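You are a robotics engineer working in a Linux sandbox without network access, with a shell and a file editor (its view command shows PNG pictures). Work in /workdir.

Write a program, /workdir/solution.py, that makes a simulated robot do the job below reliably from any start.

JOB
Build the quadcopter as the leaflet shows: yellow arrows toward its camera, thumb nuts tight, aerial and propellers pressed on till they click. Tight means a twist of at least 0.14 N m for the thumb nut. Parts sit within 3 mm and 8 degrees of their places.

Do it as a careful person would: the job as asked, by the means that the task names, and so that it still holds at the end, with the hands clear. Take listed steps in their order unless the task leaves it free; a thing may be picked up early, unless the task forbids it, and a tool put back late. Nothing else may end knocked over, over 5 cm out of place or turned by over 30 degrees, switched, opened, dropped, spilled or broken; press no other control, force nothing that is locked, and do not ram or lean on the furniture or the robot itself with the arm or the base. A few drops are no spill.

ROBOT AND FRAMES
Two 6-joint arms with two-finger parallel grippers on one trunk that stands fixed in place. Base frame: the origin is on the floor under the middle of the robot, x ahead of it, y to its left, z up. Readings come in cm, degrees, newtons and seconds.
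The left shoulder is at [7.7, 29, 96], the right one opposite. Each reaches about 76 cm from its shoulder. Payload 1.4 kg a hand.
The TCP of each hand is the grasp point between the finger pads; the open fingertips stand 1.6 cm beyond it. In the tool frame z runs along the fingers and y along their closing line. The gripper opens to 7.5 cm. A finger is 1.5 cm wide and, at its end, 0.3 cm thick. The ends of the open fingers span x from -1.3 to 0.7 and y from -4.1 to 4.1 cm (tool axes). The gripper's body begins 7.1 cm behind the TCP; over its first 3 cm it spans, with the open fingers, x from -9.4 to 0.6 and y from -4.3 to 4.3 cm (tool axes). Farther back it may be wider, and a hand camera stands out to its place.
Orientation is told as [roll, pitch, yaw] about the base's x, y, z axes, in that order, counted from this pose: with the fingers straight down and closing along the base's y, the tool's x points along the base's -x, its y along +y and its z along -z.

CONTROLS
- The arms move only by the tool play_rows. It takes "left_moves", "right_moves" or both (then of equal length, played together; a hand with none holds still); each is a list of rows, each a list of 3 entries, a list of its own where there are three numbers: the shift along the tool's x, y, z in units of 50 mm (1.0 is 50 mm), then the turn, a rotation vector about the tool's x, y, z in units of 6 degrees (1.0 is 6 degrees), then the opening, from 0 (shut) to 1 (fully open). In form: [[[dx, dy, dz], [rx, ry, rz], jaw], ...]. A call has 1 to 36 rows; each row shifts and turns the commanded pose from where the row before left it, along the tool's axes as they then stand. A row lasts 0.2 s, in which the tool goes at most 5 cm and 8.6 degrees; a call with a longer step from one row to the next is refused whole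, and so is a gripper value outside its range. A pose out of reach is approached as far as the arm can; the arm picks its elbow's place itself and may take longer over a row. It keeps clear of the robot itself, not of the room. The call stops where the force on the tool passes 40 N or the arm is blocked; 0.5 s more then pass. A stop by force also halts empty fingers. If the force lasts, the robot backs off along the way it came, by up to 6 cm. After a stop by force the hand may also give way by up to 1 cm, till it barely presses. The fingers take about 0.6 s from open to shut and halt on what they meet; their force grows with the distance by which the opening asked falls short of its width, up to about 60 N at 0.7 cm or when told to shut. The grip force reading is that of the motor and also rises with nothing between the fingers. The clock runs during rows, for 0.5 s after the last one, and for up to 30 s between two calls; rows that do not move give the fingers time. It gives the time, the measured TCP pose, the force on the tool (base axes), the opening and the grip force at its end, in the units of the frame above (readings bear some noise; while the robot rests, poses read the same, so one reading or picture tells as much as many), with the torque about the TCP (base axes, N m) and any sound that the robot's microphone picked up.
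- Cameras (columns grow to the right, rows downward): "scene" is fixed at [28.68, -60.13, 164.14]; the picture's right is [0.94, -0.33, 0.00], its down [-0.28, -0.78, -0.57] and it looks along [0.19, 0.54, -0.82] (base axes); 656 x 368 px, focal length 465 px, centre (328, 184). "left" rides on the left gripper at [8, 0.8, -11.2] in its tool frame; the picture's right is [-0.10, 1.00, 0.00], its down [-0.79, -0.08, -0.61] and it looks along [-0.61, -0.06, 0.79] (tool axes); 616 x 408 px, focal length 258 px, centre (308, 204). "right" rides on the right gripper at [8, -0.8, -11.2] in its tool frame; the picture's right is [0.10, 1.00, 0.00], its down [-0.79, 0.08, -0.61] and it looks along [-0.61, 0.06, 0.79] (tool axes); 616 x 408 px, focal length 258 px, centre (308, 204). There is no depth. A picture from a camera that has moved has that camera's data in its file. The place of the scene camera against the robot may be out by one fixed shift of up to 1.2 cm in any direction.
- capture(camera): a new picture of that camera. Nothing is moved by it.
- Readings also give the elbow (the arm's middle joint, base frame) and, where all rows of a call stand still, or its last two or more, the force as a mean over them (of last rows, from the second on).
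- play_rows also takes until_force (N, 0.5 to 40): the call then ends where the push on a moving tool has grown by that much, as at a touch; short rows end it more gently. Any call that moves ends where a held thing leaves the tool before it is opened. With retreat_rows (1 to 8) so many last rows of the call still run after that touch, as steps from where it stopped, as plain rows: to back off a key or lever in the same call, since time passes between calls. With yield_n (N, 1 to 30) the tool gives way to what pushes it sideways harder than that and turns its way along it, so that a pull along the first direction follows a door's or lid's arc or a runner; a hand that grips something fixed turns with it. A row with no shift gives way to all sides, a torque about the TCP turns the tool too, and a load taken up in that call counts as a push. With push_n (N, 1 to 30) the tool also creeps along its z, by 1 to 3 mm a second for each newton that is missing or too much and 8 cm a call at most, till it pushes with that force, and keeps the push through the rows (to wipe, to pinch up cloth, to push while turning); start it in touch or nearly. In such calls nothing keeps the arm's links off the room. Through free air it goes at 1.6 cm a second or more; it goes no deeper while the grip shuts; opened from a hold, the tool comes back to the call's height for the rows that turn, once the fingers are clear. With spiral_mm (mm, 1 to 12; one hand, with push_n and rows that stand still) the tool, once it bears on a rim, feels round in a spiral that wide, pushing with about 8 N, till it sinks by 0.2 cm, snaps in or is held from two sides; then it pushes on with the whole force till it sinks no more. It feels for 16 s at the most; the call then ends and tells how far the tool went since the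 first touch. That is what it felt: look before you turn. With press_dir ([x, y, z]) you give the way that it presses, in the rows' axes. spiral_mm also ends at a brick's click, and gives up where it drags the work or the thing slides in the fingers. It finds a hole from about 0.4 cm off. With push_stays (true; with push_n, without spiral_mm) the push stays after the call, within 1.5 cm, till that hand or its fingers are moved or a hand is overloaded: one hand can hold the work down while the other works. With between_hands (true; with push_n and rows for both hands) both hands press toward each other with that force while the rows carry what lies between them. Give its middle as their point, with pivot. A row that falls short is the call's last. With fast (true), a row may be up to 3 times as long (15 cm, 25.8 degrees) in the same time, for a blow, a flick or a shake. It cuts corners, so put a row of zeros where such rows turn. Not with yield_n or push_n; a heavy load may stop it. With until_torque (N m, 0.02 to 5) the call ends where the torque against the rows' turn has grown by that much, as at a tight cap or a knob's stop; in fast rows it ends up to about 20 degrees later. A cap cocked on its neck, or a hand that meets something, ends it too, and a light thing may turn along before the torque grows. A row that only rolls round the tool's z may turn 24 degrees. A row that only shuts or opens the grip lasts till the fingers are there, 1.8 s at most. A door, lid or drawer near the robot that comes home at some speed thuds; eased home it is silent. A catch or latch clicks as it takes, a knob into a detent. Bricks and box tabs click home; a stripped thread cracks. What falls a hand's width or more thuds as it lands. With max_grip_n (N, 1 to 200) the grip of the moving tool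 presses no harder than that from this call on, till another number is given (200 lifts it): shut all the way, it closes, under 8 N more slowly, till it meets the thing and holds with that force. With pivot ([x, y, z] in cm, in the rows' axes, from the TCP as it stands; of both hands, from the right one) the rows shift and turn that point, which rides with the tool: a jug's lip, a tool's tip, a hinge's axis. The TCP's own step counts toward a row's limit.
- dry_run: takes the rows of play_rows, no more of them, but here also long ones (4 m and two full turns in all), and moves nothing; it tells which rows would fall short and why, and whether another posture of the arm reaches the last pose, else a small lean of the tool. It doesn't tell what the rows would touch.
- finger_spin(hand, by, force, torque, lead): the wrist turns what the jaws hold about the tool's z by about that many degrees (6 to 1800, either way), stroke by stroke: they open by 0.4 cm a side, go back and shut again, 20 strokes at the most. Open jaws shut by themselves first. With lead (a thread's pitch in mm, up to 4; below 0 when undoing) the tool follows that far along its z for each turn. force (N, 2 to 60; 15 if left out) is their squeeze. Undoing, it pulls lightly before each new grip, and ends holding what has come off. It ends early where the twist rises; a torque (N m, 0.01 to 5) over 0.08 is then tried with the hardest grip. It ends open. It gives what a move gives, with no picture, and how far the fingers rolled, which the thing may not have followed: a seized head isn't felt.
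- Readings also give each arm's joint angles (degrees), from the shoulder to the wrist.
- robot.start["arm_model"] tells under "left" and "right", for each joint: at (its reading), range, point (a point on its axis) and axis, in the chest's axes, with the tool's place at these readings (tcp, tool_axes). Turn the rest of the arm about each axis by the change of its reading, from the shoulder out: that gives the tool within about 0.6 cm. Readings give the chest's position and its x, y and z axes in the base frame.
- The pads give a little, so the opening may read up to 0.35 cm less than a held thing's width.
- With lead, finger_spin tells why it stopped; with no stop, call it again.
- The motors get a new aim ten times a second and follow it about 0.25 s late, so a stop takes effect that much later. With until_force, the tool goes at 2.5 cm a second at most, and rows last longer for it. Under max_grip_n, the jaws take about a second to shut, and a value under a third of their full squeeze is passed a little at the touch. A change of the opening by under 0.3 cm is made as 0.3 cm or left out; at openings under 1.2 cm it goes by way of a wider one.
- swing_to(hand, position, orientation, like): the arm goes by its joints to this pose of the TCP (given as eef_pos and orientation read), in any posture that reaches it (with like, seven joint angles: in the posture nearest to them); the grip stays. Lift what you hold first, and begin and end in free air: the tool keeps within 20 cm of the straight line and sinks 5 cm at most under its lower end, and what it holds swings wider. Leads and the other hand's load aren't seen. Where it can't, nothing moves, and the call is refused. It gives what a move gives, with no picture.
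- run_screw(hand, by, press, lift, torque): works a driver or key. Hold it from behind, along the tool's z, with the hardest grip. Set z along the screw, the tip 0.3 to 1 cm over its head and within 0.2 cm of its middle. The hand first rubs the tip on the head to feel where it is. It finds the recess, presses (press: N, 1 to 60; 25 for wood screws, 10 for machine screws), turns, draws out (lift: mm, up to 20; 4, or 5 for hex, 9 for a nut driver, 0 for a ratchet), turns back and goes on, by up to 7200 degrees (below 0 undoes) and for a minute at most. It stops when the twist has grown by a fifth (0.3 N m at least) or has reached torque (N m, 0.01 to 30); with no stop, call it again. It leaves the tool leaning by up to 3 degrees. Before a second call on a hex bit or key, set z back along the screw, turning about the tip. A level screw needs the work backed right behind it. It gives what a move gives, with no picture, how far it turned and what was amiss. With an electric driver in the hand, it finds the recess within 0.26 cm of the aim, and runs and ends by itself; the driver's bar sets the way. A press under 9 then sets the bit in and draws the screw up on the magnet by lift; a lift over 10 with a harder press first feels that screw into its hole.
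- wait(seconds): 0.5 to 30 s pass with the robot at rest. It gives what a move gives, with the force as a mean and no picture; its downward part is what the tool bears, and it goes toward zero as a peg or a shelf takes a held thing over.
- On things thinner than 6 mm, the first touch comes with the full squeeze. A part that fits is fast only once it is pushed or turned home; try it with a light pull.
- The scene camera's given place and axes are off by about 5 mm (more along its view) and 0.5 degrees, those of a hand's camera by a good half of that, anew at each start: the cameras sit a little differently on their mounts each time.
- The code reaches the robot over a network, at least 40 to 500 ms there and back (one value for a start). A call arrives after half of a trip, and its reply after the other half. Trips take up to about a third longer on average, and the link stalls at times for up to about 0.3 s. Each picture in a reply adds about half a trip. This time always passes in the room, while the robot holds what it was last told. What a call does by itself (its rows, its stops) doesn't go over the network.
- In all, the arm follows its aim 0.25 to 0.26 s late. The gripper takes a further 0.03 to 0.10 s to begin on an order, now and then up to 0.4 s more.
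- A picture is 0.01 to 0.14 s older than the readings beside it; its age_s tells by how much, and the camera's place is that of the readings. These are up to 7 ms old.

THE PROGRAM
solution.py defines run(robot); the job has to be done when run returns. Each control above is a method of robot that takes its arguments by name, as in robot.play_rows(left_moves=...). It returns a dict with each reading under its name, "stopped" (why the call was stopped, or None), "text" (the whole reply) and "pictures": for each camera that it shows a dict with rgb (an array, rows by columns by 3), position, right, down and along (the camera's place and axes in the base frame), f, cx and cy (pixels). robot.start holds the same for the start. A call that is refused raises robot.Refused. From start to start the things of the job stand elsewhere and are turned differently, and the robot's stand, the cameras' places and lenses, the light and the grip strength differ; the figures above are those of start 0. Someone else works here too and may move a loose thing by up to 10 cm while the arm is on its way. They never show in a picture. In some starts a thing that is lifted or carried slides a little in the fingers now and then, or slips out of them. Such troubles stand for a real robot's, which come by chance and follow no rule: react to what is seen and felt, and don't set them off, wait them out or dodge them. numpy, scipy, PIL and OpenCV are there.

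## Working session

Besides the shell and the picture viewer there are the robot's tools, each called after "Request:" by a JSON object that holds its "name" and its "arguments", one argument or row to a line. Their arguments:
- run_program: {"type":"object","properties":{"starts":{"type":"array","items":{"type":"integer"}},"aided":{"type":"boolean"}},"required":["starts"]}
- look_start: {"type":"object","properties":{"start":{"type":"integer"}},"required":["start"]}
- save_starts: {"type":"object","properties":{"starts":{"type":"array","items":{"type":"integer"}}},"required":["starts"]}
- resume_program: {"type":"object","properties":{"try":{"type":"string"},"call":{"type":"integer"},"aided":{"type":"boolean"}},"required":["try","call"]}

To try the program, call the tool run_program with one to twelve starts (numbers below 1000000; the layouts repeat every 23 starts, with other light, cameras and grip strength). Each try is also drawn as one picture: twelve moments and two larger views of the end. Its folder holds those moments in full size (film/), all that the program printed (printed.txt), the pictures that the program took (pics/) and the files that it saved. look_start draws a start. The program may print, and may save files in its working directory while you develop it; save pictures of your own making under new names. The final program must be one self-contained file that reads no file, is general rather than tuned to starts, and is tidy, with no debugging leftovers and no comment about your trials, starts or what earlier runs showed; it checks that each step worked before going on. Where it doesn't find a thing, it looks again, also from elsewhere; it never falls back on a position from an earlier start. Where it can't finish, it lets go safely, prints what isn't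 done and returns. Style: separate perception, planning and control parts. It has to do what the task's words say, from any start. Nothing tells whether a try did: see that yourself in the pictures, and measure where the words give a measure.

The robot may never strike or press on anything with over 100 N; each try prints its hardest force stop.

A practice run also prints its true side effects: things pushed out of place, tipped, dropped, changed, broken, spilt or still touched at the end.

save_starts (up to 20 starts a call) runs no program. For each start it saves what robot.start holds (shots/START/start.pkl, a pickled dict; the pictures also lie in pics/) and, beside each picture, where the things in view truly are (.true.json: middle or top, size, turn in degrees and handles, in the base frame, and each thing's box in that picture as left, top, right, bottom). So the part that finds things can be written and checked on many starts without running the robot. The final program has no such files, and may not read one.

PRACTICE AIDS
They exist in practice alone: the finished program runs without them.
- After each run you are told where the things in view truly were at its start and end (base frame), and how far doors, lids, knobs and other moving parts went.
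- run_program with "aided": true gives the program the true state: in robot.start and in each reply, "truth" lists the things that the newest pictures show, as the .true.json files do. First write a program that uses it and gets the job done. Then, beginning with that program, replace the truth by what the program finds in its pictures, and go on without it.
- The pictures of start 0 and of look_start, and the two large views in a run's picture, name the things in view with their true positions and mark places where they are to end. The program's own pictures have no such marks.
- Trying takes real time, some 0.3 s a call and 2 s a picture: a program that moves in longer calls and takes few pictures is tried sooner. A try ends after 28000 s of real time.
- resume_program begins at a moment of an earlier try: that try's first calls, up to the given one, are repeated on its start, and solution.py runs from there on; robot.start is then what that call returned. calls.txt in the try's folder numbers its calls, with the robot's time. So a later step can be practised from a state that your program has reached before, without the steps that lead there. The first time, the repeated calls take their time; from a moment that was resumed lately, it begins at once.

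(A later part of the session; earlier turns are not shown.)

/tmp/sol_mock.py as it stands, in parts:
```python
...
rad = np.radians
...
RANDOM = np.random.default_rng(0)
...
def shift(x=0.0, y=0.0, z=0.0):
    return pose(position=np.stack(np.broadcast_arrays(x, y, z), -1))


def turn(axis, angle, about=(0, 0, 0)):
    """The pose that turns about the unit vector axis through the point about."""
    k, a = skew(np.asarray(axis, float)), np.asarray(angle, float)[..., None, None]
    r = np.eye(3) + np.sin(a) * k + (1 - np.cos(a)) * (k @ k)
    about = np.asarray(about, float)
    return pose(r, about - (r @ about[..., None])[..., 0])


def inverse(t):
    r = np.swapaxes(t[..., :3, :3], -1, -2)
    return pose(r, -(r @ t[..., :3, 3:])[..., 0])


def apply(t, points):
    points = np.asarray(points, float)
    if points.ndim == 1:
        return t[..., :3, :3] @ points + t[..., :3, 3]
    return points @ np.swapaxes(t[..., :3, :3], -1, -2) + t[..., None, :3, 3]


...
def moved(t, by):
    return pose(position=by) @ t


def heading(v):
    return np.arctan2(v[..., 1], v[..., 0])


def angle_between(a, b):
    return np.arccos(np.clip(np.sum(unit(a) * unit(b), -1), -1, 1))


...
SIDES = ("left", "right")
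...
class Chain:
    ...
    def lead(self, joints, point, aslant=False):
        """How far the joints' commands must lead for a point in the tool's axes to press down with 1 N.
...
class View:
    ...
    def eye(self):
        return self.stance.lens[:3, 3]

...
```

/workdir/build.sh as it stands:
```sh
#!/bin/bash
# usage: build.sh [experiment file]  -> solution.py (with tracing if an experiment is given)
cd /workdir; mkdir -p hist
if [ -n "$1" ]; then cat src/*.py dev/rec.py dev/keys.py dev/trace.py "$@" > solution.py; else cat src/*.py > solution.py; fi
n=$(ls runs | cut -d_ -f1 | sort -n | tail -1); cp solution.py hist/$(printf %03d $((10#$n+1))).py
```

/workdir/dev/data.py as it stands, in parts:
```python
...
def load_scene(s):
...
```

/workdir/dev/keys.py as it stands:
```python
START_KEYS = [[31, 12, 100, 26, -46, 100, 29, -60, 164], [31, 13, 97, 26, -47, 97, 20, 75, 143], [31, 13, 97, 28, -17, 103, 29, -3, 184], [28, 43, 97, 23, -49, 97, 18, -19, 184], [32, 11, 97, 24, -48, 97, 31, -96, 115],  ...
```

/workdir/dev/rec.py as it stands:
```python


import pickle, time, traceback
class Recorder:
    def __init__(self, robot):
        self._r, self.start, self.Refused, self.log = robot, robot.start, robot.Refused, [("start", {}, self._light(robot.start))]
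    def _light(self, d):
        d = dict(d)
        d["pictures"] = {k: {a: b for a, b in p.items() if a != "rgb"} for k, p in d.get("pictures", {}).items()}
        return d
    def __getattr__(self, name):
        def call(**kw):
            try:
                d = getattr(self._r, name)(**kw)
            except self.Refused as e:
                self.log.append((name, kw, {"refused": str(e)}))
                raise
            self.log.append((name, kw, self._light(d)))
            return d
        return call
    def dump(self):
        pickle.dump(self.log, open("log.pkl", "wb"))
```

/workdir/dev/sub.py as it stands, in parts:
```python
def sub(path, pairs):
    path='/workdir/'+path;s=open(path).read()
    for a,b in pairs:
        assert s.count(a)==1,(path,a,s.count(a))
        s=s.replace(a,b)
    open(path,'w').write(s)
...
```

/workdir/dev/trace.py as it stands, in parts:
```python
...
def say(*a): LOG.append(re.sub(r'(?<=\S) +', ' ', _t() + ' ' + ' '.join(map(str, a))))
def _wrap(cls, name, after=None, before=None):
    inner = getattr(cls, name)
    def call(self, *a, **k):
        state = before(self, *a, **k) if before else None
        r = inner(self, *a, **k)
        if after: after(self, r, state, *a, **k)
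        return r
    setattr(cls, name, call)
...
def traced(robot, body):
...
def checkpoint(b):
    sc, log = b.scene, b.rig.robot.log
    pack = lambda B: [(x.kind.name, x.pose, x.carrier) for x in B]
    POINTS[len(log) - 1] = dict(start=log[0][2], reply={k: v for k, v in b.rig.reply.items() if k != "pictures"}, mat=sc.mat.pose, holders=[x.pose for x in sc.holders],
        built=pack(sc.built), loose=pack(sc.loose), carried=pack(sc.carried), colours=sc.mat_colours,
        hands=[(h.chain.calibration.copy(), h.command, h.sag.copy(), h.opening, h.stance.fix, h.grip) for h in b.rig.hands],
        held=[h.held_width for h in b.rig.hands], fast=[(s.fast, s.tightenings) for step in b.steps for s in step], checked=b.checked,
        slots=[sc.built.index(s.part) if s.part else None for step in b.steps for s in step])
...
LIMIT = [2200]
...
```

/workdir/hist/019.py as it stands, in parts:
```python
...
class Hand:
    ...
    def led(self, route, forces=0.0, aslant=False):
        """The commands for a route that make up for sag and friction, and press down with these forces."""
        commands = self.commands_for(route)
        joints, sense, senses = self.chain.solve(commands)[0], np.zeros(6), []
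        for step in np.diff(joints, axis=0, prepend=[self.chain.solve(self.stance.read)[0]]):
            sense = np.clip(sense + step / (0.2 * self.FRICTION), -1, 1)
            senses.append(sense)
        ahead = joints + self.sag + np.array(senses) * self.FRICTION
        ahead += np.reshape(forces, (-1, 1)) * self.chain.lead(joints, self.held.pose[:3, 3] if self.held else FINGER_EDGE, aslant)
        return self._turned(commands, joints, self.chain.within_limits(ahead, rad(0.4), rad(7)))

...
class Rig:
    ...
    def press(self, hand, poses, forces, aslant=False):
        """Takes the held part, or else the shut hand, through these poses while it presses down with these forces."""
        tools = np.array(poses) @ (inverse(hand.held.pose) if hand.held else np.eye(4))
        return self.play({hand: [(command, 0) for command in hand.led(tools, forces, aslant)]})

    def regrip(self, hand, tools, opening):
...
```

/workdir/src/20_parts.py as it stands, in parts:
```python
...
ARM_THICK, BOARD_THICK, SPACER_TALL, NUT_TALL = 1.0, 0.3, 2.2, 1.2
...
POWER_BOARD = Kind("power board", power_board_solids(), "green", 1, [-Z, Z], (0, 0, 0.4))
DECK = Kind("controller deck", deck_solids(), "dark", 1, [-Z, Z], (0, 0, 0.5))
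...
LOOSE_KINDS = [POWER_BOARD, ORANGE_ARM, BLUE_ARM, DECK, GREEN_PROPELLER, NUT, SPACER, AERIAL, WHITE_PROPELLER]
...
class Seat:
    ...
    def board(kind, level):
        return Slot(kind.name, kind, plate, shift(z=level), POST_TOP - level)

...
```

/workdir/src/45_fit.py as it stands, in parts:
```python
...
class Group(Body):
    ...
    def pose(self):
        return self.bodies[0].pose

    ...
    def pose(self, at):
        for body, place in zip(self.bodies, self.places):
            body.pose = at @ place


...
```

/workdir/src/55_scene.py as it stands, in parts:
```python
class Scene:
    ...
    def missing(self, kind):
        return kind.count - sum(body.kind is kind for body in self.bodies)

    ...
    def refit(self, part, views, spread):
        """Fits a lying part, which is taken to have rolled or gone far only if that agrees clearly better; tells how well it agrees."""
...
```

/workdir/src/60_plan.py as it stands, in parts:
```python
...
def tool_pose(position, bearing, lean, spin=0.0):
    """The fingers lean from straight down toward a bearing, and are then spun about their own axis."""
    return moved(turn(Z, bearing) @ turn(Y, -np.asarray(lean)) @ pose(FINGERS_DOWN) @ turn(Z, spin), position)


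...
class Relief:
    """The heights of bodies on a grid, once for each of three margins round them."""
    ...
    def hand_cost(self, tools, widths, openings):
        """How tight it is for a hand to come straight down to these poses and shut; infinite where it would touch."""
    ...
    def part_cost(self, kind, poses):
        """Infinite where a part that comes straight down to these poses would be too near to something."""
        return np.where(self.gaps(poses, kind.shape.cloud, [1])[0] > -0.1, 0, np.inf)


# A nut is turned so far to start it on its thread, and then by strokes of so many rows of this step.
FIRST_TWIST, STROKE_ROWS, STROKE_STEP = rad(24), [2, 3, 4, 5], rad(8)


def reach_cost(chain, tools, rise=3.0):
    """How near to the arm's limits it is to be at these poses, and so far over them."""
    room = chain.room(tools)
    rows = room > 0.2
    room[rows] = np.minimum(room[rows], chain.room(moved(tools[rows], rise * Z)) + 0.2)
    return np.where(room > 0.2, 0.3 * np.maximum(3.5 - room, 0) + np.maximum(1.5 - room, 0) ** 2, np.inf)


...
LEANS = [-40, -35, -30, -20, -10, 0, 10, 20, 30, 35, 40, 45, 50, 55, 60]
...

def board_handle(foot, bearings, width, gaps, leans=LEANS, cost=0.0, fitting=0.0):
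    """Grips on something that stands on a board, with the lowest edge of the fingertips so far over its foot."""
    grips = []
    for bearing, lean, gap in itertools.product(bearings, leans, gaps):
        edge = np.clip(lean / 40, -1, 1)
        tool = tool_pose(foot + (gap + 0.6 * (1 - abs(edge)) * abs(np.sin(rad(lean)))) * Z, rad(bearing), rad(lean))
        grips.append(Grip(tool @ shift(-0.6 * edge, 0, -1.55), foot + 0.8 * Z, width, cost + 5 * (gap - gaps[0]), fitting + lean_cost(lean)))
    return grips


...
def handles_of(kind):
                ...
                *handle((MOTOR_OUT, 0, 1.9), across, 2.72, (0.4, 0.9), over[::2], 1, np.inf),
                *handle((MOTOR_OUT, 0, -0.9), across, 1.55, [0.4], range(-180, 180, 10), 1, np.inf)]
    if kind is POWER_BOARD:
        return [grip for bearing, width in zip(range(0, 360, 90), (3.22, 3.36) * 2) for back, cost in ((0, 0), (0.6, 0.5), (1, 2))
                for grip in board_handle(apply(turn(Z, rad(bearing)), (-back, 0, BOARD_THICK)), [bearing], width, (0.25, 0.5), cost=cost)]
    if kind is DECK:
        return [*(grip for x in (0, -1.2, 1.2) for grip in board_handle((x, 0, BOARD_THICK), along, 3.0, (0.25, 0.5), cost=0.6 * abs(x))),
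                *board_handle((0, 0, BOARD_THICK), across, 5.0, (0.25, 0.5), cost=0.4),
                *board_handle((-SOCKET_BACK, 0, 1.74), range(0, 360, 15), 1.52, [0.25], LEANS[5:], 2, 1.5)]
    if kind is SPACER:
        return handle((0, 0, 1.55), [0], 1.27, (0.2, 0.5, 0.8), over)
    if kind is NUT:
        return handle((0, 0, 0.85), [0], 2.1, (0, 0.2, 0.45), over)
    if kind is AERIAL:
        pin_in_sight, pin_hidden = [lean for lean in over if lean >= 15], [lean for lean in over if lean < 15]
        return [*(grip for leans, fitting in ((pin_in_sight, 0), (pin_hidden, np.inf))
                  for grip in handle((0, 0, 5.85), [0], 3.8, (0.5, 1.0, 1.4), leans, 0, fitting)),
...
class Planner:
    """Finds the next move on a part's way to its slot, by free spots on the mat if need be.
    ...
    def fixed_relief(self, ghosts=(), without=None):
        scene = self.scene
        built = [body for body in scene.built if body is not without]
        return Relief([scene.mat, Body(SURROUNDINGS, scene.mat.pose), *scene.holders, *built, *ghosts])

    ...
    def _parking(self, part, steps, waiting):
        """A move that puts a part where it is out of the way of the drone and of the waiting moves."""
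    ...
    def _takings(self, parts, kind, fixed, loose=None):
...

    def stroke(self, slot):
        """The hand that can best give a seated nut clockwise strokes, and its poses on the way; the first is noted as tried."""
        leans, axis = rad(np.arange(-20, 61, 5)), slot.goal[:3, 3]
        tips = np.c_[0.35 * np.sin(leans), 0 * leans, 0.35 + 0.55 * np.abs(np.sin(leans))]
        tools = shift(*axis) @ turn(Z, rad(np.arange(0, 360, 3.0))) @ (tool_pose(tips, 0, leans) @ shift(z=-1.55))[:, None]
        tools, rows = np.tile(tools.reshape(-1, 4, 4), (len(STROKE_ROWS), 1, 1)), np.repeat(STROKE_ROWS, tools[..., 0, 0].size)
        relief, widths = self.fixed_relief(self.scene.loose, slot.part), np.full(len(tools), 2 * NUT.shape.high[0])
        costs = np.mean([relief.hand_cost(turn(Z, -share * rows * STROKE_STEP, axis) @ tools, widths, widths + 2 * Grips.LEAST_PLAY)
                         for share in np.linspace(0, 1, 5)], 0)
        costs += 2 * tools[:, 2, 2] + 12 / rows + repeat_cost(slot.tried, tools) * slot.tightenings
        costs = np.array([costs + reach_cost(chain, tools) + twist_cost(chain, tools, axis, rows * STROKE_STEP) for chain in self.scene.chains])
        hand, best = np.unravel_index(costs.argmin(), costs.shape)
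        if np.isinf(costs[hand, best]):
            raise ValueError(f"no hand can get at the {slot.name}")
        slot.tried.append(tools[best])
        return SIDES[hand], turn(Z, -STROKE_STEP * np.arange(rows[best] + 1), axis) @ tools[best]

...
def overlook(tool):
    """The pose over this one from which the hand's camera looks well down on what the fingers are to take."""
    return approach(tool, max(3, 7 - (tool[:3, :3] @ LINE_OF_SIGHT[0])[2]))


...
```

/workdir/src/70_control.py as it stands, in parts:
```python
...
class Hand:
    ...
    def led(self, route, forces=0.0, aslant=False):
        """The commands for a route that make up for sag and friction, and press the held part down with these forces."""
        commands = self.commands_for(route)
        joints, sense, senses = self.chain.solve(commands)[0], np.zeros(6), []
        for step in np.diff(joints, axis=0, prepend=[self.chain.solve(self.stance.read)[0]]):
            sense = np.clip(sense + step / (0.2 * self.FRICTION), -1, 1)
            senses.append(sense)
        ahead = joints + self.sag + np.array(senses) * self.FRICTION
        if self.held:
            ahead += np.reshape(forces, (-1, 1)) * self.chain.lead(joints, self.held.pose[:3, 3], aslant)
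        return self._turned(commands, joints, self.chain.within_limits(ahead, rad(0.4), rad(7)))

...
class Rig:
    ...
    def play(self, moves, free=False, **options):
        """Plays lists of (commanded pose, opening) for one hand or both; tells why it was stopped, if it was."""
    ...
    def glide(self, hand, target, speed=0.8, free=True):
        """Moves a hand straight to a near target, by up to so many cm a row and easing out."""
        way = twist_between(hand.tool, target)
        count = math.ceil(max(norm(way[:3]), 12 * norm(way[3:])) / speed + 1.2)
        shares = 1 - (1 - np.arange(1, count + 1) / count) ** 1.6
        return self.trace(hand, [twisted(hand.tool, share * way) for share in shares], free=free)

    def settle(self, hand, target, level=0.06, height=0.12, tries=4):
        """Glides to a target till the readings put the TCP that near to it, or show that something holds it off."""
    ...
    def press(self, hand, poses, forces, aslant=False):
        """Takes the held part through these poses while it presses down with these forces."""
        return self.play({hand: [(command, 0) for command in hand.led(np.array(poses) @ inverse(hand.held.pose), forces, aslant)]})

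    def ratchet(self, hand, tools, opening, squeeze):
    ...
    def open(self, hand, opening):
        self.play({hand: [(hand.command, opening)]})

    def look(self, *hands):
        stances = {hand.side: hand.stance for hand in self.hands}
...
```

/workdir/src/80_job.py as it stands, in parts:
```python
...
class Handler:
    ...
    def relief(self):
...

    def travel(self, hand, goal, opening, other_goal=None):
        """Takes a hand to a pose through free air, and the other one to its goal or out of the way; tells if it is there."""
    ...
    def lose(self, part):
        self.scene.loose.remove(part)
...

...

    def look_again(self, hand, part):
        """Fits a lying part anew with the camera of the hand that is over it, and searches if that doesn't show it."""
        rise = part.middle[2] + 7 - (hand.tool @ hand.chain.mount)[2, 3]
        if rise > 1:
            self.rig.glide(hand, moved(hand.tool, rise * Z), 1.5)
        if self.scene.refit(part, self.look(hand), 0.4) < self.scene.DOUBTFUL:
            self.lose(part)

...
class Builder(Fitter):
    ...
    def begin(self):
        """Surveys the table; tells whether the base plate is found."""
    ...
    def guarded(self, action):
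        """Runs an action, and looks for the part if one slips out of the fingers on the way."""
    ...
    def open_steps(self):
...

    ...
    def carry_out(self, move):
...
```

```bash
cd /workdir; cat > /tmp/e4.py <<'E'
exec(open('/workdir/dev/sub.py').read())
sub('src/60_plan.py',[
('''def board_handle(foot, bearings, width, gaps, leans=LEANS, cost=0.0, fitting=0.0):''','''def board_handle(foot, bearings, width, gaps, leans=(*LEANS, 65), cost=0.0, fitting=0.0):'''),
("1.52, [0.25], LEANS[5:], 2, 1.5)]","1.52, [0.25], range(0, 71, 5), 2, 1.5)]"),
('''    def stroke(self, slot):''','''    def awkwardness(self, part):
        """The cost of the best way to take up a part, if no loose one were in the way."""
        return self._takings([part], part.kind, self.fixed_relief(), Relief([])).costs.min()

    def dragging(self, board):
        """The hand that can best draw a board nearer with its shut fingertips pressed on the rim, and its poses on the way."""
        rim = apply(board.pose, [(x, y, BOARD_THICK) for x, y in itertools.product((-3.1, 0, 3.1), repeat=2) if x or y])
        others = self.fixed_relief([part for part in self.scene.loose if part is not board])
        own, drags = Relief([board]), []
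        for (side, chain), swerve in itertools.product(zip(SIDES, self.scene.chains), rad([-40, -20, 0, 20, 40])):
            bearing = heading(board.middle - chain.foot)
            way = apply(turn(Z, bearing + swerve), -DRAG_LENGTH * X)
            tools = tool_pose(rim[:, None, None], bearing + rad([[-25], [0], [25]]), rad([25, 35, 40, 45, 50])).reshape(-1, 4, 4) @ shift(-0.6, 0, -1.55)
            shut = np.zeros(len(tools))
            costs = sum(relief.hand_cost(moved(tools, share * way + 0.4 * Z), shut, shut) for relief, share in ((own, 0), (others, 0), (others, 1)))
            costs += reach_cost(chain, tools) - 0.1 * (tools[:, :3, 3] - board.middle) @ way + RANDOM.uniform(0, 0.5, len(tools))
            blocked = np.isinf(others.part_cost(board.kind, moved(board.pose, np.linspace(0.3, 1, 4)[:, None] * way + 0.4 * Z))).mean()
            drags.append((costs.min() + 4 * blocked + abs(swerve), side, moved(tools[costs.argmin()], np.linspace(0, 1, 9)[:, None] * way)))
        cost, side, tools = min(drags, key=lambda drag: drag[0])
        if np.isinf(cost):
            raise ValueError(f"no hand can get at the {board.kind.name}")
        return side, tools

    def stroke(self, slot):'''),
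('''FIRST_TWIST, STROKE_ROWS, STROKE_STEP = rad(24), [2, 3, 4, 5], rad(8)
''','''FIRST_TWIST, STROKE_ROWS, STROKE_STEP = rad(24), [2, 3, 4, 5], rad(8)
# A board that is hard to grip where it lies is drawn so far at a time.
DRAG_LENGTH = 4.5
'''),
])
sub('src/70_control.py',[
('''        """The commands for a route that make up for sag and friction, and press the held part down with these forces."""''',
 '''        """The commands for a route that make up for sag and friction, and press down with these forces."""'''),
('''        ahead = joints + self.sag + np.array(senses) * self.FRICTION
        if self.held:
            ahead += np.reshape(forces, (-1, 1)) * self.chain.lead(joints, self.held.pose[:3, 3], aslant)
''','''        pressing = self.chain.lead(joints, self.held.pose[:3, 3] if self.held else 1.5 * Z, aslant)
        ahead = joints + self.sag + np.array(senses) * self.FRICTION + np.reshape(forces, (-1, 1)) * pressing
'''),
('''        """Takes the held part through these poses while it presses down with these forces."""
        return self.play({hand: [(command, 0) for command in hand.led(np.array(poses) @ inverse(hand.held.pose), forces, aslant)]})
''','''        """Takes the held part, or else the shut hand, through these poses while it presses down with these forces."""
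        tools = np.array(poses) @ inverse(hand.held.pose if hand.held else np.eye(4))
        return self.play({hand: [(command, 0) for command in hand.led(tools, forces, aslant)]})
'''),
])
sub('src/80_job.py',[
('''    def look_again(''','''    def drag(self, board):
        """Draws a board nearer with the shut fingertips, and finds it again."""
        side, tools = self.planner.dragging(board)
        hand, expected = self.rig.hand(side), board.pose
        if self.travel(hand, overlook(tools[0]), 0) and self.scene.refit(board, self.look(hand), 0.35) > self.scene.DOUBTFUL:
            tools = moved(tools, (board.pose - expected)[:3, 3])
            self.rig.glide(hand, moved(tools[0], 0.5 * Z), 1.2)
            self.rig.settle(hand, moved(tools[0], 0.2 * Z), 0.25, 0.3, 1)
            self.rig.press(hand, [tools[0]] * 3 + [*tools] + [tools[-1]] * 3, [1, 2.5, 4] + [4] * len(tools) + [4, 2, 0])
            self.rig.glide(hand, moved(hand.tool, self.HOVER * Z), free=False)
        self.lose(board)

    def look_again('''),
])
E
python3 /tmp/e4.py; cat > dev/x_brd.py <<'E'
_wrap(Planner, "dragging", lambda s, r, st, p: say("DRAG", p.kind.name, p.middle, r[0], _f(r[1][0]), _f(r[1][-1])))
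def boards(b):
    LIMIT[0] = 330
    b.begin(); say("BEGUN", [(k.name, b.scene.missing(k)) for k in LOOSE_KINDS if b.scene.missing(k)]); checkpoint(b)
    for kind in (DECK, POWER_BOARD):
        drags = 0
        for _ in range(5):
            parts = [p for p in b.scene.loose if p.kind is kind]
            if not parts:
                b.guarded(b.search); continue
            part = parts[0]; cost = b.planner.awkwardness(part)
            say("AWKWARD", kind.name, part.middle, "yaw %.0f tilt %.0f" % (np.degrees(heading(part.pose[:3, 0])), np.degrees(angle_between(part.pose[:3, 2], Z))), "%.1f" % cost)
            if cost > 6.5 and drags < 2:
                drags += 1; b.guarded(lambda: b.drag(part)); continue
            if cost < 1.5: break
            move = b.planner._parking(part, b.open_steps(), [])
            if not move:
                say("NO PARKING"); b.guarded(lambda: b.drag(part)); continue
            b.guarded(lambda: b.carry_out(move)); b.guarded(b.empty_hands)
            if move.taking.part is part and not b.planner.tries[kind]: break
    say("END")
def run(robot): traced(robot, boards)
E
cat dev/x_all.py; cat > /tmp/dk3.py <<'E'
exec(open('/workdir/dev/env.py').read());exec(open('/workdir/dev/data.py').read())
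_f=lambda T:'(%.1f,%.1f,%.1f) L%.0f b%.0f' % (*T[:3, 3], np.degrees(np.arctan2(-T[2, 0], -T[2, 2])), np.degrees(heading(np.cross(T[:3, 1], Z))))
for n in (16,9,17,7,1,11,20):
    ch,V,sc=load_scene(n);sc.chains=list(ch.values());pl=Planner(sc)
    for p in sc.loose:
        if p.kind in (DECK,POWER_BOARD):
            c=pl.awkwardness(p)
            if c>2.9:
                t=time.time();s,T=pl.dragging(p);t=time.time()-t;old=p.pose;p.pose=moved(old,T[-1,:3,3]-T[0,:3,3]);c2=pl.awkwardness(p);p.pose=old
                print(n,p.kind.name,p.middle,'%.1f -> %.1f'%(c,c2),s,_f(T[0]),_f(T[-1]),'%.1fs'%t)
E
python3 /tmp/dk3.py
```

```text
def run(robot):
    traced(robot, whole)
16 power board [69.89 -4.59 75.96] 7.6 -> 2.9 right (65.3,-6.8,76.9) L45 b22 (61.1,-5.3,76.9) L45 b22 0.0s
16 controller deck [ 76.12 -19.53  76.29] inf -> 2.8 right (71.0,-20.2,77.2) L45 b8 (66.6,-19.3,77.2) L45 b8 0.0s
9 power board [ 76.59 -32.38  75.65] 9.6 -> 5.8 right (71.5,-33.1,77.1) L50 b23 (67.2,-34.5,77.1) L50 b23 0.0s
17 controller deck [ 74.7  -22.67  76.42] 3.8 -> 2.1 right (69.4,-22.2,77.4) L50 b-19 (65.7,-19.7,77.4) L50 b-19 0.0s
1 controller deck [ 74.1  -37.8   76.48] 2.9 -> 2.4 right (68.9,-37.9,77.6) L45 b-7 (65.8,-34.6,77.6) L45 b-7 0.0s
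11 power board [ 65.25 -18.75  76.56] 5.4 -> 4.9 right (61.0,-16.2,77.2) L45 b-14 (57.1,-14.0,77.2) L45 b-14 0.0s
20 power board [68.62 -2.73 75.93] 4.5 -> 0.8 right (63.7,-4.0,76.9) L45 b24 (59.6,-5.8,76.9) L45 b24 0.1s
20 controller deck [ 73.31 -25.18  76.76] 3.0 -> 2.4 right (68.1,-24.7,78.0) L45 b4 (64.0,-26.5,78.0) L45 b4 0.0s
```

```bash
cd /workdir; ./build.sh dev/x_brd.py; python3 -c "
import ast;ast.parse(open('/workdir/solution.py').read())"
```

```text
(no output)
```

Request:
{"name": "run_program", "arguments": {
  "starts": [85,78,86,76,93,89,74,80,82,88,83,75]
}}

```text
start 85: the program ran to its end; ended at 196 s after 98 calls; force stops 0; side effects: none; picture: runs/023_start85/film.png
truly, at the start (base frame, cm): motor arm middle [48.0, 47.3, 77.7], turned -90.0 degrees; motor arm middle [64.5, 43.6, 77.0], turned -61.0 degrees; motor arm middle [41.0, 47.3, 77.7], turned -90.0 degrees; motor arm middle [55.0, 41.6, 77.0], turned -89.0 degrees; power board middle [69.2, -4.2, 75.8], turned 161.0 degrees; spacer middle [44.1, 37.8, 76.1], turned -34.0 degrees; spacer middle [43.0, 19.9, 76.1], turned -151.0 degrees; spacer middle [47.0, 27.0, 76.1], turned -5.0 degrees; spacer middle [39.6, 27.2, 76.1], turned 143.0 degrees; controller deck middle [75.5, -19.1, 76.2], turned -37.0 degrees; thumb nut middle [55.5, -8.4, 75.6], turned 142.0 degrees; thumb nut middle [39.8, -3.8, 75.6], turned 163.0 degrees; thumb nut middle [54.2, 4.6, 75.6], turned -140.0 degrees; thumb nut middle [61.9, -25.4, 76.1], turned -143.0 degrees; satellite aerial middle [59.4, 26.1, 76.2], turned -106.0 degrees; propeller middle [39.5, -24.0, 76.6], turned -90.0 degrees
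truly, at the end (base frame, cm): motor arm middle [48.0, 47.3, 77.7], turned -90.0 degrees; motor arm middle [64.5, 43.6, 77.0], turned -61.0 degrees; motor arm middle [41.0, 47.3, 77.7], turned -90.0 degrees; motor arm middle [55.0, 41.6, 77.0], turned -89.0 degrees; power board middle [61.1, -4.0, 75.8], turned 160.0 degrees; spacer middle [44.1, 37.8, 76.1], turned -34.0 degrees; spacer middle [43.0, 19.9, 76.1], turned -151.0 degrees; spacer middle [47.0, 27.0, 76.1], turned -5.0 degrees; spacer middle [39.6, 27.2, 76.1], turned 143.0 degrees; controller deck middle [42.7, 9.6, 76.4], turned -65.0 degrees; thumb nut middle [55.5, -8.4, 75.6], turned 142.0 degrees; thumb nut middle [54.2, 4.6, 75.6], turned -140.0 degrees; thumb nut middle [61.9, -25.4, 76.1], turned -143.0 degrees; satellite aerial middle [59.4, 26.1, 76.2], turned -106.0 degrees; propeller middle [39.5, -24.0, 76.6], turned -90.0 degrees; propeller middle [51.7, -26.0, 75.8], turned -106.0 degrees

start 78: the program ran to its end; ended at 251 s after 110 calls; force stops 0; side effects: none; picture: runs/023_start78/film.png
truly, at the start (base frame, cm): motor arm middle [45.5, 42.6, 76.7], turned -89.0 degrees; motor arm middle [70.8, 31.4, 77.0], turned 80.0 degrees; motor arm middle [41.0, 37.3, 77.7], turned -90.0 degrees; motor arm middle [55.0, 37.3, 77.7], turned -90.0 degrees; power board middle [75.4, -32.4, 75.6], turned -129.0 degrees; spacer middle [38.8, 10.9, 76.1], turned 125.0 degrees; spacer middle [56.7, 12.9, 76.1], turned -60.0 degrees; spacer middle [42.1, 14.0, 76.1], turned 90.0 degrees; spacer middle [43.3, 0.1, 76.1], turned 116.0 degrees; controller deck middle [58.9, -11.1, 76.4], turned -10.0 degrees; thumb nut middle [47.5, -17.5, 75.6], turned 114.0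 degrees; thumb nut middle [48.1, -5.3, 75.6], turned -19.0 degrees; thumb nut middle [35.8, -17.9, 75.6], turned 71.0 degrees; thumb nut middle [41.4, -9.8, 75.6], turned -138.0 degrees; satellite aerial middle [63.1, 33.8, 76.2], turned -50.0 degrees; propeller middle [36.9, -31.5, 75.8], turned 110.0 degrees
truly, at the end (base frame, cm): motor arm middle [45.5, 42.6, 76.7], turned -89.0 degrees; motor arm middle [70.8, 31.4, 77.0], turned 80.0 degrees; motor arm middle [41.0, 37.3, 77.7], turned -90.0 degrees; motor arm middle [55.0, 37.3, 77.7], turned -90.0 degrees; power board middle [74.4, -34.0, 75.7], turned -141.0 degrees; spacer middle [38.8, 10.9, 76.1], turned 125.0 degrees; spacer middle [56.7, 12.9, 76.1], turned -60.0 degrees; spacer middle [42.1, 14.0, 76.1], turned 90.0 degrees; spacer middle [43.3, 0.1, 76.1], turned 116.0 degrees; controller deck middle [58.9, -11.1, 76.4], turned -10.0 degrees; thumb nut middle [47.5, -17.5, 75.6], turned 114.0 degrees; thumb nut middle [48.1, -5.3, 75.6], turned -19.0 degrees; thumb nut middle [35.8, -17.9, 75.6], turned 71.0 degrees; thumb nut middle [41.4, -9.8, 75.6], turned -138.0 degrees; satellite aerial middle [63.1, 33.8, 76.2], turned -50.0 degrees; propeller middle [36.9, -31.5, 75.8], turned 110.0 degrees

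start 86: the program ran to its end; ended at 96 s after 50 calls; force stops 0; side effects: none; picture: runs/023_start86/film.png
truly, at the start (base frame, cm): motor arm middle [48.0, 47.3, 77.7], turned -90.0 degrees; motor arm middle [67.9, 29.5, 77.0], turned -137.0 degrees; motor arm middle [41.0, 47.3, 77.7], turned -90.0 degrees; motor arm middle [55.0, 47.3, 77.7], turned -90.0 degrees; power board middle [63.5, -2.4, 75.8], turned 146.0 degrees; spacer middle [35.6, 16.4, 76.1], turned 85.0 degrees; spacer middle [57.8, 32.3, 76.1], turned 12.0 degrees; spacer middle [50.3, 28.9, 76.1], turned 144.0 degrees; spacer middle [38.8, 8.8, 76.1], turned -170.0 degrees; controller deck middle [75.4, -22.5, 76.3], turned -48.0 degrees; thumb nut middle [38.8, 21.7, 75.6], turned -72.0 degrees; thumb nut middle [37.1, 4.8, 75.6], turned 34.0 degrees; thumb nut middle [52.8, 3.6, 75.6], turned -124.0 degrees; thumb nut middle [35.6, -8.3, 75.6], turned -45.0 degrees; satellite aerial middle [68.5, 12.7, 76.2], turned -19.0 degrees; propeller middle [42.9, -2.4, 75.8], turned -179.0 degrees
truly, at the end (base frame, cm): motor arm middle [48.0, 47.3, 77.7], turned -90.0 degrees; motor arm middle [67.9, 29.5, 77.0], turned -137.0 degrees; motor arm middle [41.0, 47.3, 77.7], turned -90.0 degrees; motor arm middle [55.0, 47.3, 77.7], turned -90.0 degrees; power board middle [63.5, -2.4, 75.8], turned 146.0 degrees; spacer middle [35.6, 16.4, 76.1], turned 85.0 degrees; spacer middle [57.8, 32.3, 76.1], turned 12.0 degrees; spacer middle [50.3, 28.9, 76.1], turned 144.0 degrees; spacer middle [38.8, 8.8, 76.1], turned -170.0 degrees; controller deck middle [71.3, -21.9, 76.9], turned -73.0 degrees; thumb nut middle [38.8, 21.7, 75.6], turned -72.0 degrees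; thumb nut middle [37.1, 4.8, 75.6], turned 34.0 degrees; thumb nut middle [52.8, 3.6, 75.6], turned -124.0 degrees; thumb nut middle [35.6, -8.3, 75.6], turned -45.0 degrees; satellite aerial middle [68.5, 12.7, 76.2], turned -19.0 degrees; propeller middle [42.9, -2.4, 75.8], turned -179.0 degrees

start 76: the program ran to its end; ended at 221 s after 111 calls; force stops 0; side effects: none; picture: runs/023_start76/film.png
truly, at the start (base frame, cm): motor arm middle [48.5, 34.1, 77.0], turned -79.0 degrees; motor arm middle [71.8, 33.6, 77.0], turned 107.0 degrees; motor arm middle [41.0, 37.3, 77.7], turned -90.0 degrees; motor arm middle [57.5, 16.1, 77.0], turned -106.0 degrees; power board middle [59.9, -10.9, 75.8], turned -78.0 degrees; spacer middle [40.9, 4.1, 76.1], turned 38.0 degrees; spacer middle [45.1, -2.0, 76.1], turned 32.0 degrees; spacer middle [45.8, 15.6, 76.1], turned -98.0 degrees; spacer middle [35.7, 17.0, 76.1], turned 83.0 degrees; controller deck middle [74.3, -30.8, 76.3], turned -5.0 degrees; thumb nut middle [53.6, -20.9, 75.6], turned 12.0 degrees; thumb nut middle [50.6, -11.4, 75.6], turned 128.0 degrees; thumb nut middle [52.0, -31.2, 75.6], turned 26.0 degrees; thumb nut middle [49.0, -21.6, 75.9], turned 17.0 degrees; satellite aerial middle [65.7, 7.9, 76.2], turned 121.0 degrees; propeller middle [41.6, -32.9, 75.8], turned 85.0 degrees
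truly, at the end (base frame, cm): motor arm middle [48.5, 34.1, 77.0], turned -79.0 degrees; motor arm middle [71.8, 33.6, 77.0], turned 107.0 degrees; motor arm middle [41.0, 37.3, 77.7], turned -90.0 degrees; motor arm middle [57.5, 16.1, 77.0], turned -106.0 degrees; power board middle [59.9, -10.9, 75.8], turned -78.0 degrees; spacer middle [40.9, 4.1, 76.1], turned 38.0 degrees; spacer middle [45.1, -2.0, 76.1], turned 32.0 degrees; spacer middle [45.8, 15.6, 76.1], turned -98.0 degrees; spacer middle [35.7, 17.0, 76.1], turned 83.0 degrees; controller deck middle [72.8, -29.1, 76.4], turned 24.0 degrees; thumb nut middle [53.6, -20.9, 75.6], turned 12.0 degrees; thumb nut middle [50.6, -11.4, 75.6], turned 128.0 degrees; thumb nut middle [52.0, -31.2, 75.6], turned 26.0 degrees; thumb nut middle [49.0, -21.5, 75.9], turned 17.0 degrees; satellite aerial middle [65.7, 7.9, 76.2], turned 121.0 degrees; propeller middle [41.6, -32.9, 75.8], turned 85.0 degrees

start 93: the program ran to its end; ended at 336 s after 139 calls; force stops 0; side effects: none; picture: runs/023_start93/film.png
truly, at the start (base frame, cm): motor arm middle [52.6, 21.0, 77.0], turned -3.0 degrees; motor arm middle [61.4, 10.3, 77.0], turned -147.0 degrees; motor arm middle [41.7, 35.0, 77.7], turned -97.0 degrees; motor arm middle [55.0, 32.3, 77.7], turned -90.0 degrees; power board middle [68.8, -10.4, 75.8], turned 34.0 degrees; spacer middle [47.4, 5.7, 76.1], turned -92.0 degrees; spacer middle [39.6, 23.7, 76.1], turned 89.0 degrees; spacer middle [46.1, -8.8, 76.1], turned 40.0 degrees; spacer middle [42.1, 8.9, 76.1], turned -160.0 degrees; controller deck middle [74.7, -37.7, 76.4], turned 48.0 degrees; thumb nut middle [40.6, -2.8, 75.6], turned -81.0 degrees;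 thumb nut middle [45.8, -14.7, 75.6], turned -83.0 degrees; thumb nut middle [45.4, -2.6, 75.6], turned 160.0 degrees; thumb nut middle [43.2, -21.1, 75.6], turned 19.0 degrees; satellite aerial middle [71.7, 33.2, 76.2], turned 9.0 degrees; propeller middle [39.5, -39.0, 76.6], turned -90.0 degrees
truly, at the end (base frame, cm): motor arm middle [52.6, 21.0, 77.0], turned -3.0 degrees; motor arm middle [61.4, 10.3, 77.0], turned -147.0 degrees; motor arm middle [41.7, 35.0, 77.7], turned -97.0 degrees; motor arm middle [55.0, 32.3, 77.7], turned -90.0 degrees; power board middle [60.0, -12.3, 75.8], turned 62.0 degrees; spacer middle [47.4, 5.7, 76.1], turned -92.0 degrees; spacer middle [39.6, 23.7, 76.1], turned 89.0 degrees; spacer middle [46.1, -8.8, 76.1], turned 40.0 degrees; spacer middle [42.1, 8.9, 76.1], turned -160.0 degrees; controller deck middle [45.6, -33.3, 76.4], turned -1.0 degrees; thumb nut middle [40.6, -2.8, 75.6], turned -81.0 degrees; thumb nut middle [45.8, -14.7, 75.6], turned -83.0 degrees; thumb nut middle [45.4, -2.6, 75.6], turned 160.0 degrees; thumb nut middle [43.2, -21.1, 75.6], turned 19.0 degrees; satellite aerial middle [71.7, 33.2, 76.2], turned 9.0 degrees; propeller middle [54.1, -19.5, 75.8], turned 177.0 degrees

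start 89: the program ran to its end; ended at 150 s after 79 calls; force stops 0; side effects: none; picture: runs/023_start89/film.png
truly, at the start (base frame, cm): motor arm middle [38.5, 23.2, 77.0], turned 100.0 degrees; motor arm middle [68.9, 34.2, 77.0], turned -141.0 degrees; motor arm middle [38.9, 41.3, 77.0], turned -69.0 degrees; motor arm middle [55.0, 42.3, 77.7], turned -90.0 degrees; power board middle [67.8, -2.6, 75.8], turned 148.0 degrees; spacer middle [43.1, 13.2, 76.1], turned 138.0 degrees; spacer middle [41.2, 1.8, 76.1], turned -113.0 degrees; spacer middle [46.9, 15.5, 76.1], turned -75.0 degrees; spacer middle [54.1, 13.2, 76.1], turned 52.0 degrees; controller deck middle [72.5, -25.0, 76.7], turned -142.0 degrees; thumb nut middle [55.4, -6.7, 75.6], turned 89.0 degrees; thumb nut middle [41.2, -7.9, 75.6], turned 8.0 degrees; thumb nut middle [36.8, -8.6, 75.6], turned -129.0 degrees; thumb nut middle [41.1, -2.1, 75.6], turned -122.0 degrees; satellite aerial middle [67.7, 24.6, 76.2], turned 168.0 degrees; propeller middle [39.5, -29.0, 76.6], turned -90.0 degrees
truly, at the end (base frame, cm): motor arm middle [38.5, 23.2, 77.0], turned 100.0 degrees; motor arm middle [68.9, 34.2, 77.0], turned -141.0 degrees; motor arm middle [38.9, 41.3, 77.0], turned -69.0 degrees; motor arm middle [55.0, 42.3, 77.7], turned -90.0 degrees; power board middle [63.8, -3.9, 75.8], turned 152.0 degrees; spacer middle [43.1, 13.2, 76.1], turned 138.0 degrees; spacer middle [41.2, 1.8, 76.1], turned -113.0 degrees; spacer middle [46.9, 15.5, 76.1], turned -75.0 degrees; spacer middle [54.1, 13.2, 76.1], turned 52.0 degrees; controller deck middle [47.8, -6.4, 76.4], turned -173.0 degrees; thumb nut middle [55.4, -6.7, 75.6], turned 89.0 degrees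; thumb nut middle [41.2, -7.9, 75.6], turned 8.0 degrees; thumb nut middle [36.8, -8.6, 75.6], turned -129.0 degrees; thumb nut middle [41.1, -2.1, 75.6], turned -122.0 degrees; propeller middle [39.5, -29.0, 76.6], turned -90.0 degrees; propeller middle [44.5, -19.7, 75.8], turned -178.0 degrees

start 74: the program ran to its end; ended at 97 s after 53 calls; force stops 0; side effects: none; picture: runs/023_start74/film.png
truly, at the start (base frame, cm): motor arm middle [48.0, 37.3, 77.7], turned -90.0 degrees; motor arm middle [66.6, 26.6, 77.0], turned -34.0 degrees; motor arm middle [40.4, 27.6, 77.0], turned -85.0 degrees; motor arm middle [57.8, 41.1, 77.7], turned -68.0 degrees; power board middle [68.6, -7.1, 75.8], turned 69.0 degrees; spacer middle [54.9, 26.5, 76.1], turned 2.0 degrees; spacer middle [37.3, 5.8, 76.1], turned -88.0 degrees; spacer middle [58.0, -6.8, 76.1], turned 142.0 degrees; spacer middle [47.4, 12.0, 76.1], turned 108.0 degrees; controller deck middle [66.0, -34.0, 77.2], turned -90.0 degrees; thumb nut middle [44.0, -8.2, 75.6], turned -169.0 degrees; thumb nut middle [39.4, -21.5, 76.2], turned -148.0 degrees; thumb nut middle [35.8, -10.6, 75.6], turned -44.0 degrees; thumb nut middle [39.2, -2.3, 75.6], turned -68.0 degrees; satellite aerial middle [71.5, 39.3, 76.2], turned 103.0 degrees; propeller middle [39.5, -34.0, 76.6], turned -90.0 degrees
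truly, at the end (base frame, cm): motor arm middle [48.0, 37.3, 77.7], turned -90.0 degrees; motor arm middle [66.6, 26.6, 77.0], turned -34.0 degrees; motor arm middle [40.4, 27.6, 77.0], turned -85.0 degrees; motor arm middle [57.8, 41.1, 77.7], turned -68.0 degrees; power board middle [42.5, 9.8, 75.8], turned 128.0 degrees; spacer middle [54.9, 26.5, 76.1], turned 2.0 degrees; spacer middle [37.3, 5.8, 76.1], turned -88.0 degrees; spacer middle [58.0, -6.8, 76.1], turned 142.0 degrees; spacer middle [47.4, 12.0, 76.1], turned 108.0 degrees; controller deck middle [66.0, -34.0, 77.2], turned -90.0 degrees; thumb nut middle [44.0, -8.2, 75.6], turned -169.0 degrees; thumb nut middle [35.8, -10.6, 75.6], turned -44.0 degrees; thumb nut middle [39.2, -2.3, 75.6], turned -68.0 degrees; satellite aerial middle [71.5, 39.3, 76.2], turned 103.0 degrees; propeller middle [39.5, -34.0, 76.6], turned -90.0 degrees; propeller middle [54.9, -31.5, 75.8], turned 87.0 degrees

start 80: the program ran to its end; ended at 155 s after 97 calls; force stops 0; side effects: none; picture: runs/023_start80/film.png
truly, at the start (base frame, cm): motor arm middle [47.4, 39.3, 77.7], turned -92.0 degrees; motor arm middle [71.3, 38.3, 76.6], turned 171.0 degrees; motor arm middle [36.5, 29.4, 76.1], turned -62.0 degrees; motor arm middle [55.0, 37.3, 77.7], turned -90.0 degrees; power board middle [65.2, -17.6, 76.4], turned 11.0 degrees; spacer middle [46.6, -7.4, 76.1], turned 74.0 degrees; spacer middle [54.3, -7.6, 76.1], turned 171.0 degrees; spacer middle [57.8, 8.7, 76.1], turned -166.0 degrees; spacer middle [50.5, 18.8, 76.1], turned -20.0 degrees; controller deck middle [68.2, -3.1, 76.4], turned 149.0 degrees; thumb nut middle [57.6, -18.2, 75.6], turned -50.0 degrees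; thumb nut middle [44.0, 4.3, 75.6], turned 156.0 degrees; thumb nut middle [40.5, -19.8, 75.6], turned -99.0 degrees; thumb nut middle [47.2, -14.3, 75.6], turned -105.0 degrees; satellite aerial middle [68.5, 10.4, 76.2], turned -132.0 degrees; propeller middle [39.5, -34.0, 76.6], turned -90.0 degrees
truly, at the end (base frame, cm): motor arm middle [47.4, 39.3, 77.7], turned -92.0 degrees; motor arm middle [71.3, 38.3, 76.6], turned 171.0 degrees; motor arm middle [36.5, 29.4, 76.1], turned -62.0 degrees; motor arm middle [55.0, 37.3, 77.7], turned -90.0 degrees; power board middle [56.5, 15.1, 75.8], turned 19.0 degrees; spacer middle [46.6, -7.4, 76.1], turned 74.0 degrees; spacer middle [54.3, -7.6, 76.1], turned 171.0 degrees; spacer middle [57.8, 8.7, 76.1], turned -166.0 degrees; spacer middle [50.5, 18.8, 76.1], turned -20.0 degrees; controller deck middle [44.7, 14.0, 76.4], turned -133.0 degrees; thumb nut middle [56.8, -18.3, 75.6], turned -46.0 degrees; thumb nut middle [40.5, -19.8, 75.6], turned -99.0 degrees; thumb nut middle [47.2, -14.3, 75.6], turned -105.0 degrees; satellite aerial middle [68.5, 10.4, 76.2], turned -132.0 degrees; propeller middle [39.5, -34.0, 76.6], turned -90.0 degrees; propeller middle [50.5, -34.0, 76.6], turned -90.0 degrees

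start 82: the program ran to its end; ended at 97 s after 55 calls; force stops 0; side effects: none; picture: runs/023_start82/film.png
truly, at the start (base frame, cm): motor arm middle [37.0, 33.0, 76.7], turned -97.0 degrees; motor arm middle [72.6, 9.5, 77.0], turned -86.0 degrees; motor arm middle [41.9, 16.6, 77.0], turned 96.0 degrees; motor arm middle [58.3, 26.1, 77.0], turned 128.0 degrees; power board middle [67.7, -28.6, 76.6], turned 27.0 degrees; spacer middle [47.7, 8.9, 76.1], turned -58.0 degrees; spacer middle [50.4, 11.9, 76.1], turned 23.0 degrees; spacer middle [43.5, -1.2, 76.1], turned -132.0 degrees; spacer middle [52.4, 3.8, 76.1], turned -122.0 degrees; controller deck middle [69.9, -43.8, 77.2], turned 95.0 degrees; thumb nut middle [39.5, -36.8, 75.6], turned 24.0 degrees; thumb nut middle [39.4, -6.0, 75.6], turned 25.0 degrees; thumb nut middle [41.4, -41.6, 75.6], turned 133.0 degrees; thumb nut middle [58.3, -20.9, 75.6], turned 137.0 degrees; satellite aerial middle [68.7, -2.4, 76.2], turned 65.0 degrees; propeller middle [41.6, -20.1, 75.8], turned -77.0 degrees
truly, at the end (base frame, cm): motor arm middle [37.0, 33.0, 76.7], turned -97.0 degrees; motor arm middle [72.6, 9.5, 77.0], turned -86.0 degrees; motor arm middle [41.9, 16.6, 77.0], turned 96.0 degrees; motor arm middle [58.3, 26.1, 77.0], turned 128.0 degrees; power board middle [48.3, 20.6, 75.8], turned 170.0 degrees; spacer middle [47.7, 8.9, 76.1], turned -58.0 degrees; spacer middle [50.4, 11.9, 76.1], turned 23.0 degrees; spacer middle [43.5, -1.2, 76.1], turned -132.0 degrees; spacer middle [52.4, 3.8, 76.1], turned -122.0 degrees; controller deck middle [69.9, -43.8, 77.2], turned 95.0 degrees; thumb nut middle [39.4, -6.0, 75.6], turned 25.0 degrees; thumb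 nut middle [41.4, -41.6, 75.6], turned 133.0 degrees; thumb nut middle [58.3, -20.9, 75.6], turned 137.0 degrees; satellite aerial middle [68.7, -2.4, 76.2], turned 65.0 degrees; propeller middle [50.3, -20.4, 75.8], turned -101.0 degrees; propeller middle [45.0, -44.0, 76.6], turned -90.0 degrees

start 88: the program ran to its end; ended at 96 s after 50 calls; force stops 0; side effects: none; picture: runs/023_start88/film.png
truly, at the start (base frame, cm): motor arm middle [46.8, 25.4, 77.0], turned -58.0 degrees; motor arm middle [65.9, 41.2, 77.0], turned -142.0 degrees; motor arm middle [43.6, 38.9, 77.0], turned -9.0 degrees; motor arm middle [55.0, 47.3, 77.7], turned -90.0 degrees; power board middle [64.8, -3.7, 76.3], turned -137.0 degrees; spacer middle [45.5, -0.9, 76.1], turned -55.0 degrees; spacer middle [44.9, 43.7, 76.1], turned -136.0 degrees; spacer middle [37.4, 6.1, 76.1], turned 115.0 degrees; spacer middle [42.2, 13.4, 76.1], turned 2.0 degrees; controller deck middle [67.5, -16.7, 77.2], turned 25.0 degrees; thumb nut middle [36.2, 15.4, 75.6], turned 174.0 degrees; thumb nut middle [53.5, 0.2, 75.6], turned -44.0 degrees; thumb nut middle [52.0, -26.2, 75.6], turned 156.0 degrees; thumb nut middle [35.7, -12.9, 75.6], turned -110.0 degrees; satellite aerial middle [60.2, 25.9, 76.2], turned 16.0 degrees; propeller middle [39.5, -24.0, 76.6], turned -90.0 degrees
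truly, at the end (base frame, cm): motor arm middle [46.8, 25.4, 77.0], turned -58.0 degrees; motor arm middle [65.9, 41.2, 77.0], turned -142.0 degrees; motor arm middle [43.6, 38.9, 77.0], turned -9.0 degrees; motor arm middle [55.0, 47.3, 77.7], turned -90.0 degrees; power board middle [60.7, -5.3, 76.2], turned -135.0 degrees; spacer middle [45.5, -0.9, 76.1], turned -55.0 degrees; spacer middle [44.9, 43.7, 76.1], turned -136.0 degrees; spacer middle [37.4, 6.1, 76.1], turned 115.0 degrees; spacer middle [42.2, 13.4, 76.1], turned 2.0 degrees; controller deck middle [67.5, -16.7, 77.2], turned 25.0 degrees; thumb nut middle [36.2, 15.4, 75.6], turned 174.0 degrees; thumb nut middle [53.5, 0.2, 75.6], turned -44.0 degrees; thumb nut middle [35.7, -12.9, 75.6], turned -110.0 degrees; satellite aerial middle [60.2, 25.9, 76.2], turned 16.0 degrees; propeller middle [39.5, -24.0, 76.6], turned -90.0 degrees; propeller middle [46.9, -5.9, 75.8], turned -175.0 degrees

start 83: the program ran to its end; ended at 139 s after 67 calls; force stops 0; side effects: none; picture: runs/023_start83/film.png
truly, at the start (base frame, cm): motor arm middle [48.0, 37.3, 77.7], turned -90.0 degrees; motor arm middle [65.0, 28.1, 77.0], turned 174.0 degrees; motor arm middle [41.0, 37.3, 77.7], turned -90.0 degrees; motor arm middle [55.0, 37.3, 77.7], turned -90.0 degrees; power board middle [61.2, -21.6, 76.5], turned -170.0 degrees; spacer middle [48.3, 11.5, 76.1], turned 48.0 degrees; spacer middle [47.0, 19.9, 76.1], turned 135.0 degrees; spacer middle [41.8, 27.2, 76.1], turned -117.0 degrees; spacer middle [52.2, 18.9, 76.1], turned -137.0 degrees; controller deck middle [68.7, -34.4, 77.2], turned 95.0 degrees; thumb nut middle [41.2, -17.2, 75.6], turned -34.0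 degrees; thumb nut middle [44.0, 3.6, 75.6], turned 168.0 degrees; thumb nut middle [57.2, 9.8, 75.6], turned 65.0 degrees; thumb nut middle [43.5, -4.3, 75.6], turned -54.0 degrees; satellite aerial middle [63.9, 15.4, 76.2], turned 87.0 degrees; propeller middle [40.3, -29.3, 75.8], turned 110.0 degrees
truly, at the end (base frame, cm): motor arm middle [48.0, 37.3, 77.7], turned -90.0 degrees; motor arm middle [65.0, 28.1, 77.0], turned 174.0 degrees; motor arm middle [41.0, 37.3, 77.7], turned -90.0 degrees; motor arm middle [55.0, 37.3, 77.7], turned -90.0 degrees; power board middle [41.9, 17.3, 75.8], turned -159.0 degrees; spacer middle [48.3, 11.5, 76.1], turned 48.0 degrees; spacer middle [47.0, 19.9, 76.1], turned 135.0 degrees; spacer middle [41.8, 27.2, 76.1], turned -117.0 degrees; spacer middle [52.2, 18.9, 76.1], turned -137.0 degrees; controller deck middle [64.9, -32.3, 77.2], turned 105.0 degrees; thumb nut middle [41.2, -17.2, 75.6], turned -34.0 degrees; thumb nut middle [44.0, 3.6, 75.6], turned 168.0 degrees; thumb nut middle [57.2, 9.8, 75.6], turned 65.0 degrees; thumb nut middle [43.5, -4.3, 75.6], turned -54.0 degrees; satellite aerial middle [63.9, 15.4, 76.2], turned 87.0 degrees; propeller middle [40.3, -29.3, 75.8], turned 110.0 degrees

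start 75: the program ran to its end; ended at 49 s after 36 calls; force stops 0; side effects: none; picture: runs/023_start75/film.png
truly, at the start (base frame, cm): motor arm middle [47.9, 22.7, 77.0], turned -89.0 degrees; motor arm middle [75.5, 23.4, 76.6], turned -154.0 degrees; motor arm middle [41.0, 27.3, 77.7], turned -90.0 degrees; motor arm middle [55.0, 27.3, 77.7], turned -90.0 degrees; power board middle [66.0, -31.5, 76.6], turned -90.0 degrees; spacer middle [52.2, 0.4, 76.1], turned 10.0 degrees; spacer middle [55.6, 0.8, 76.1], turned -43.0 degrees; spacer middle [53.8, 13.0, 75.6], turned 100.0 degrees; spacer middle [52.7, 18.4, 76.1], turned 152.0 degrees; controller deck middle [72.8, -44.1, 76.6], turned -104.0 degrees; thumb nut middle [36.6, -28.2, 75.6], turned 75.0 degrees; thumb nut middle [57.6, -43.2, 75.6], turned -141.0 degrees; thumb nut middle [43.9, -4.6, 75.6], turned 11.0 degrees; thumb nut middle [43.0, -0.4, 75.6], turned 51.0 degrees; satellite aerial middle [72.6, -2.3, 75.8], turned 7.0 degrees; propeller middle [57.1, -19.9, 75.8], turned -97.0 degrees
truly, at the end (base frame, cm): motor arm middle [47.9, 22.7, 77.0], turned -89.0 degrees; motor arm middle [75.5, 23.4, 76.6], turned -154.0 degrees; motor arm middle [41.0, 27.3, 77.7], turned -90.0 degrees; motor arm middle [55.0, 27.3, 77.7], turned -90.0 degrees; power board middle [66.0, -31.5, 76.6], turned -90.0 degrees; spacer middle [52.2, 0.4, 76.1], turned 10.0 degrees; spacer middle [55.6, 0.8, 76.1], turned -43.0 degrees; spacer middle [53.8, 13.0, 75.6], turned 100.0 degrees; spacer middle [52.7, 18.4, 76.1], turned 152.0 degrees; controller deck middle [72.8, -44.1, 76.6], turned -104.0 degrees; thumb nut middle [36.6, -28.2, 75.6], turned 75.0 degrees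; thumb nut middle [57.6, -43.2, 75.6], turned -141.0 degrees; thumb nut middle [43.9, -4.6, 75.6], turned 11.0 degrees; thumb nut middle [43.0, -0.4, 75.6], turned 51.0 degrees; satellite aerial middle [72.6, -2.3, 75.8], turned 7.0 degrees; propeller middle [57.1, -19.9, 75.8], turned -97.0 degrees
```

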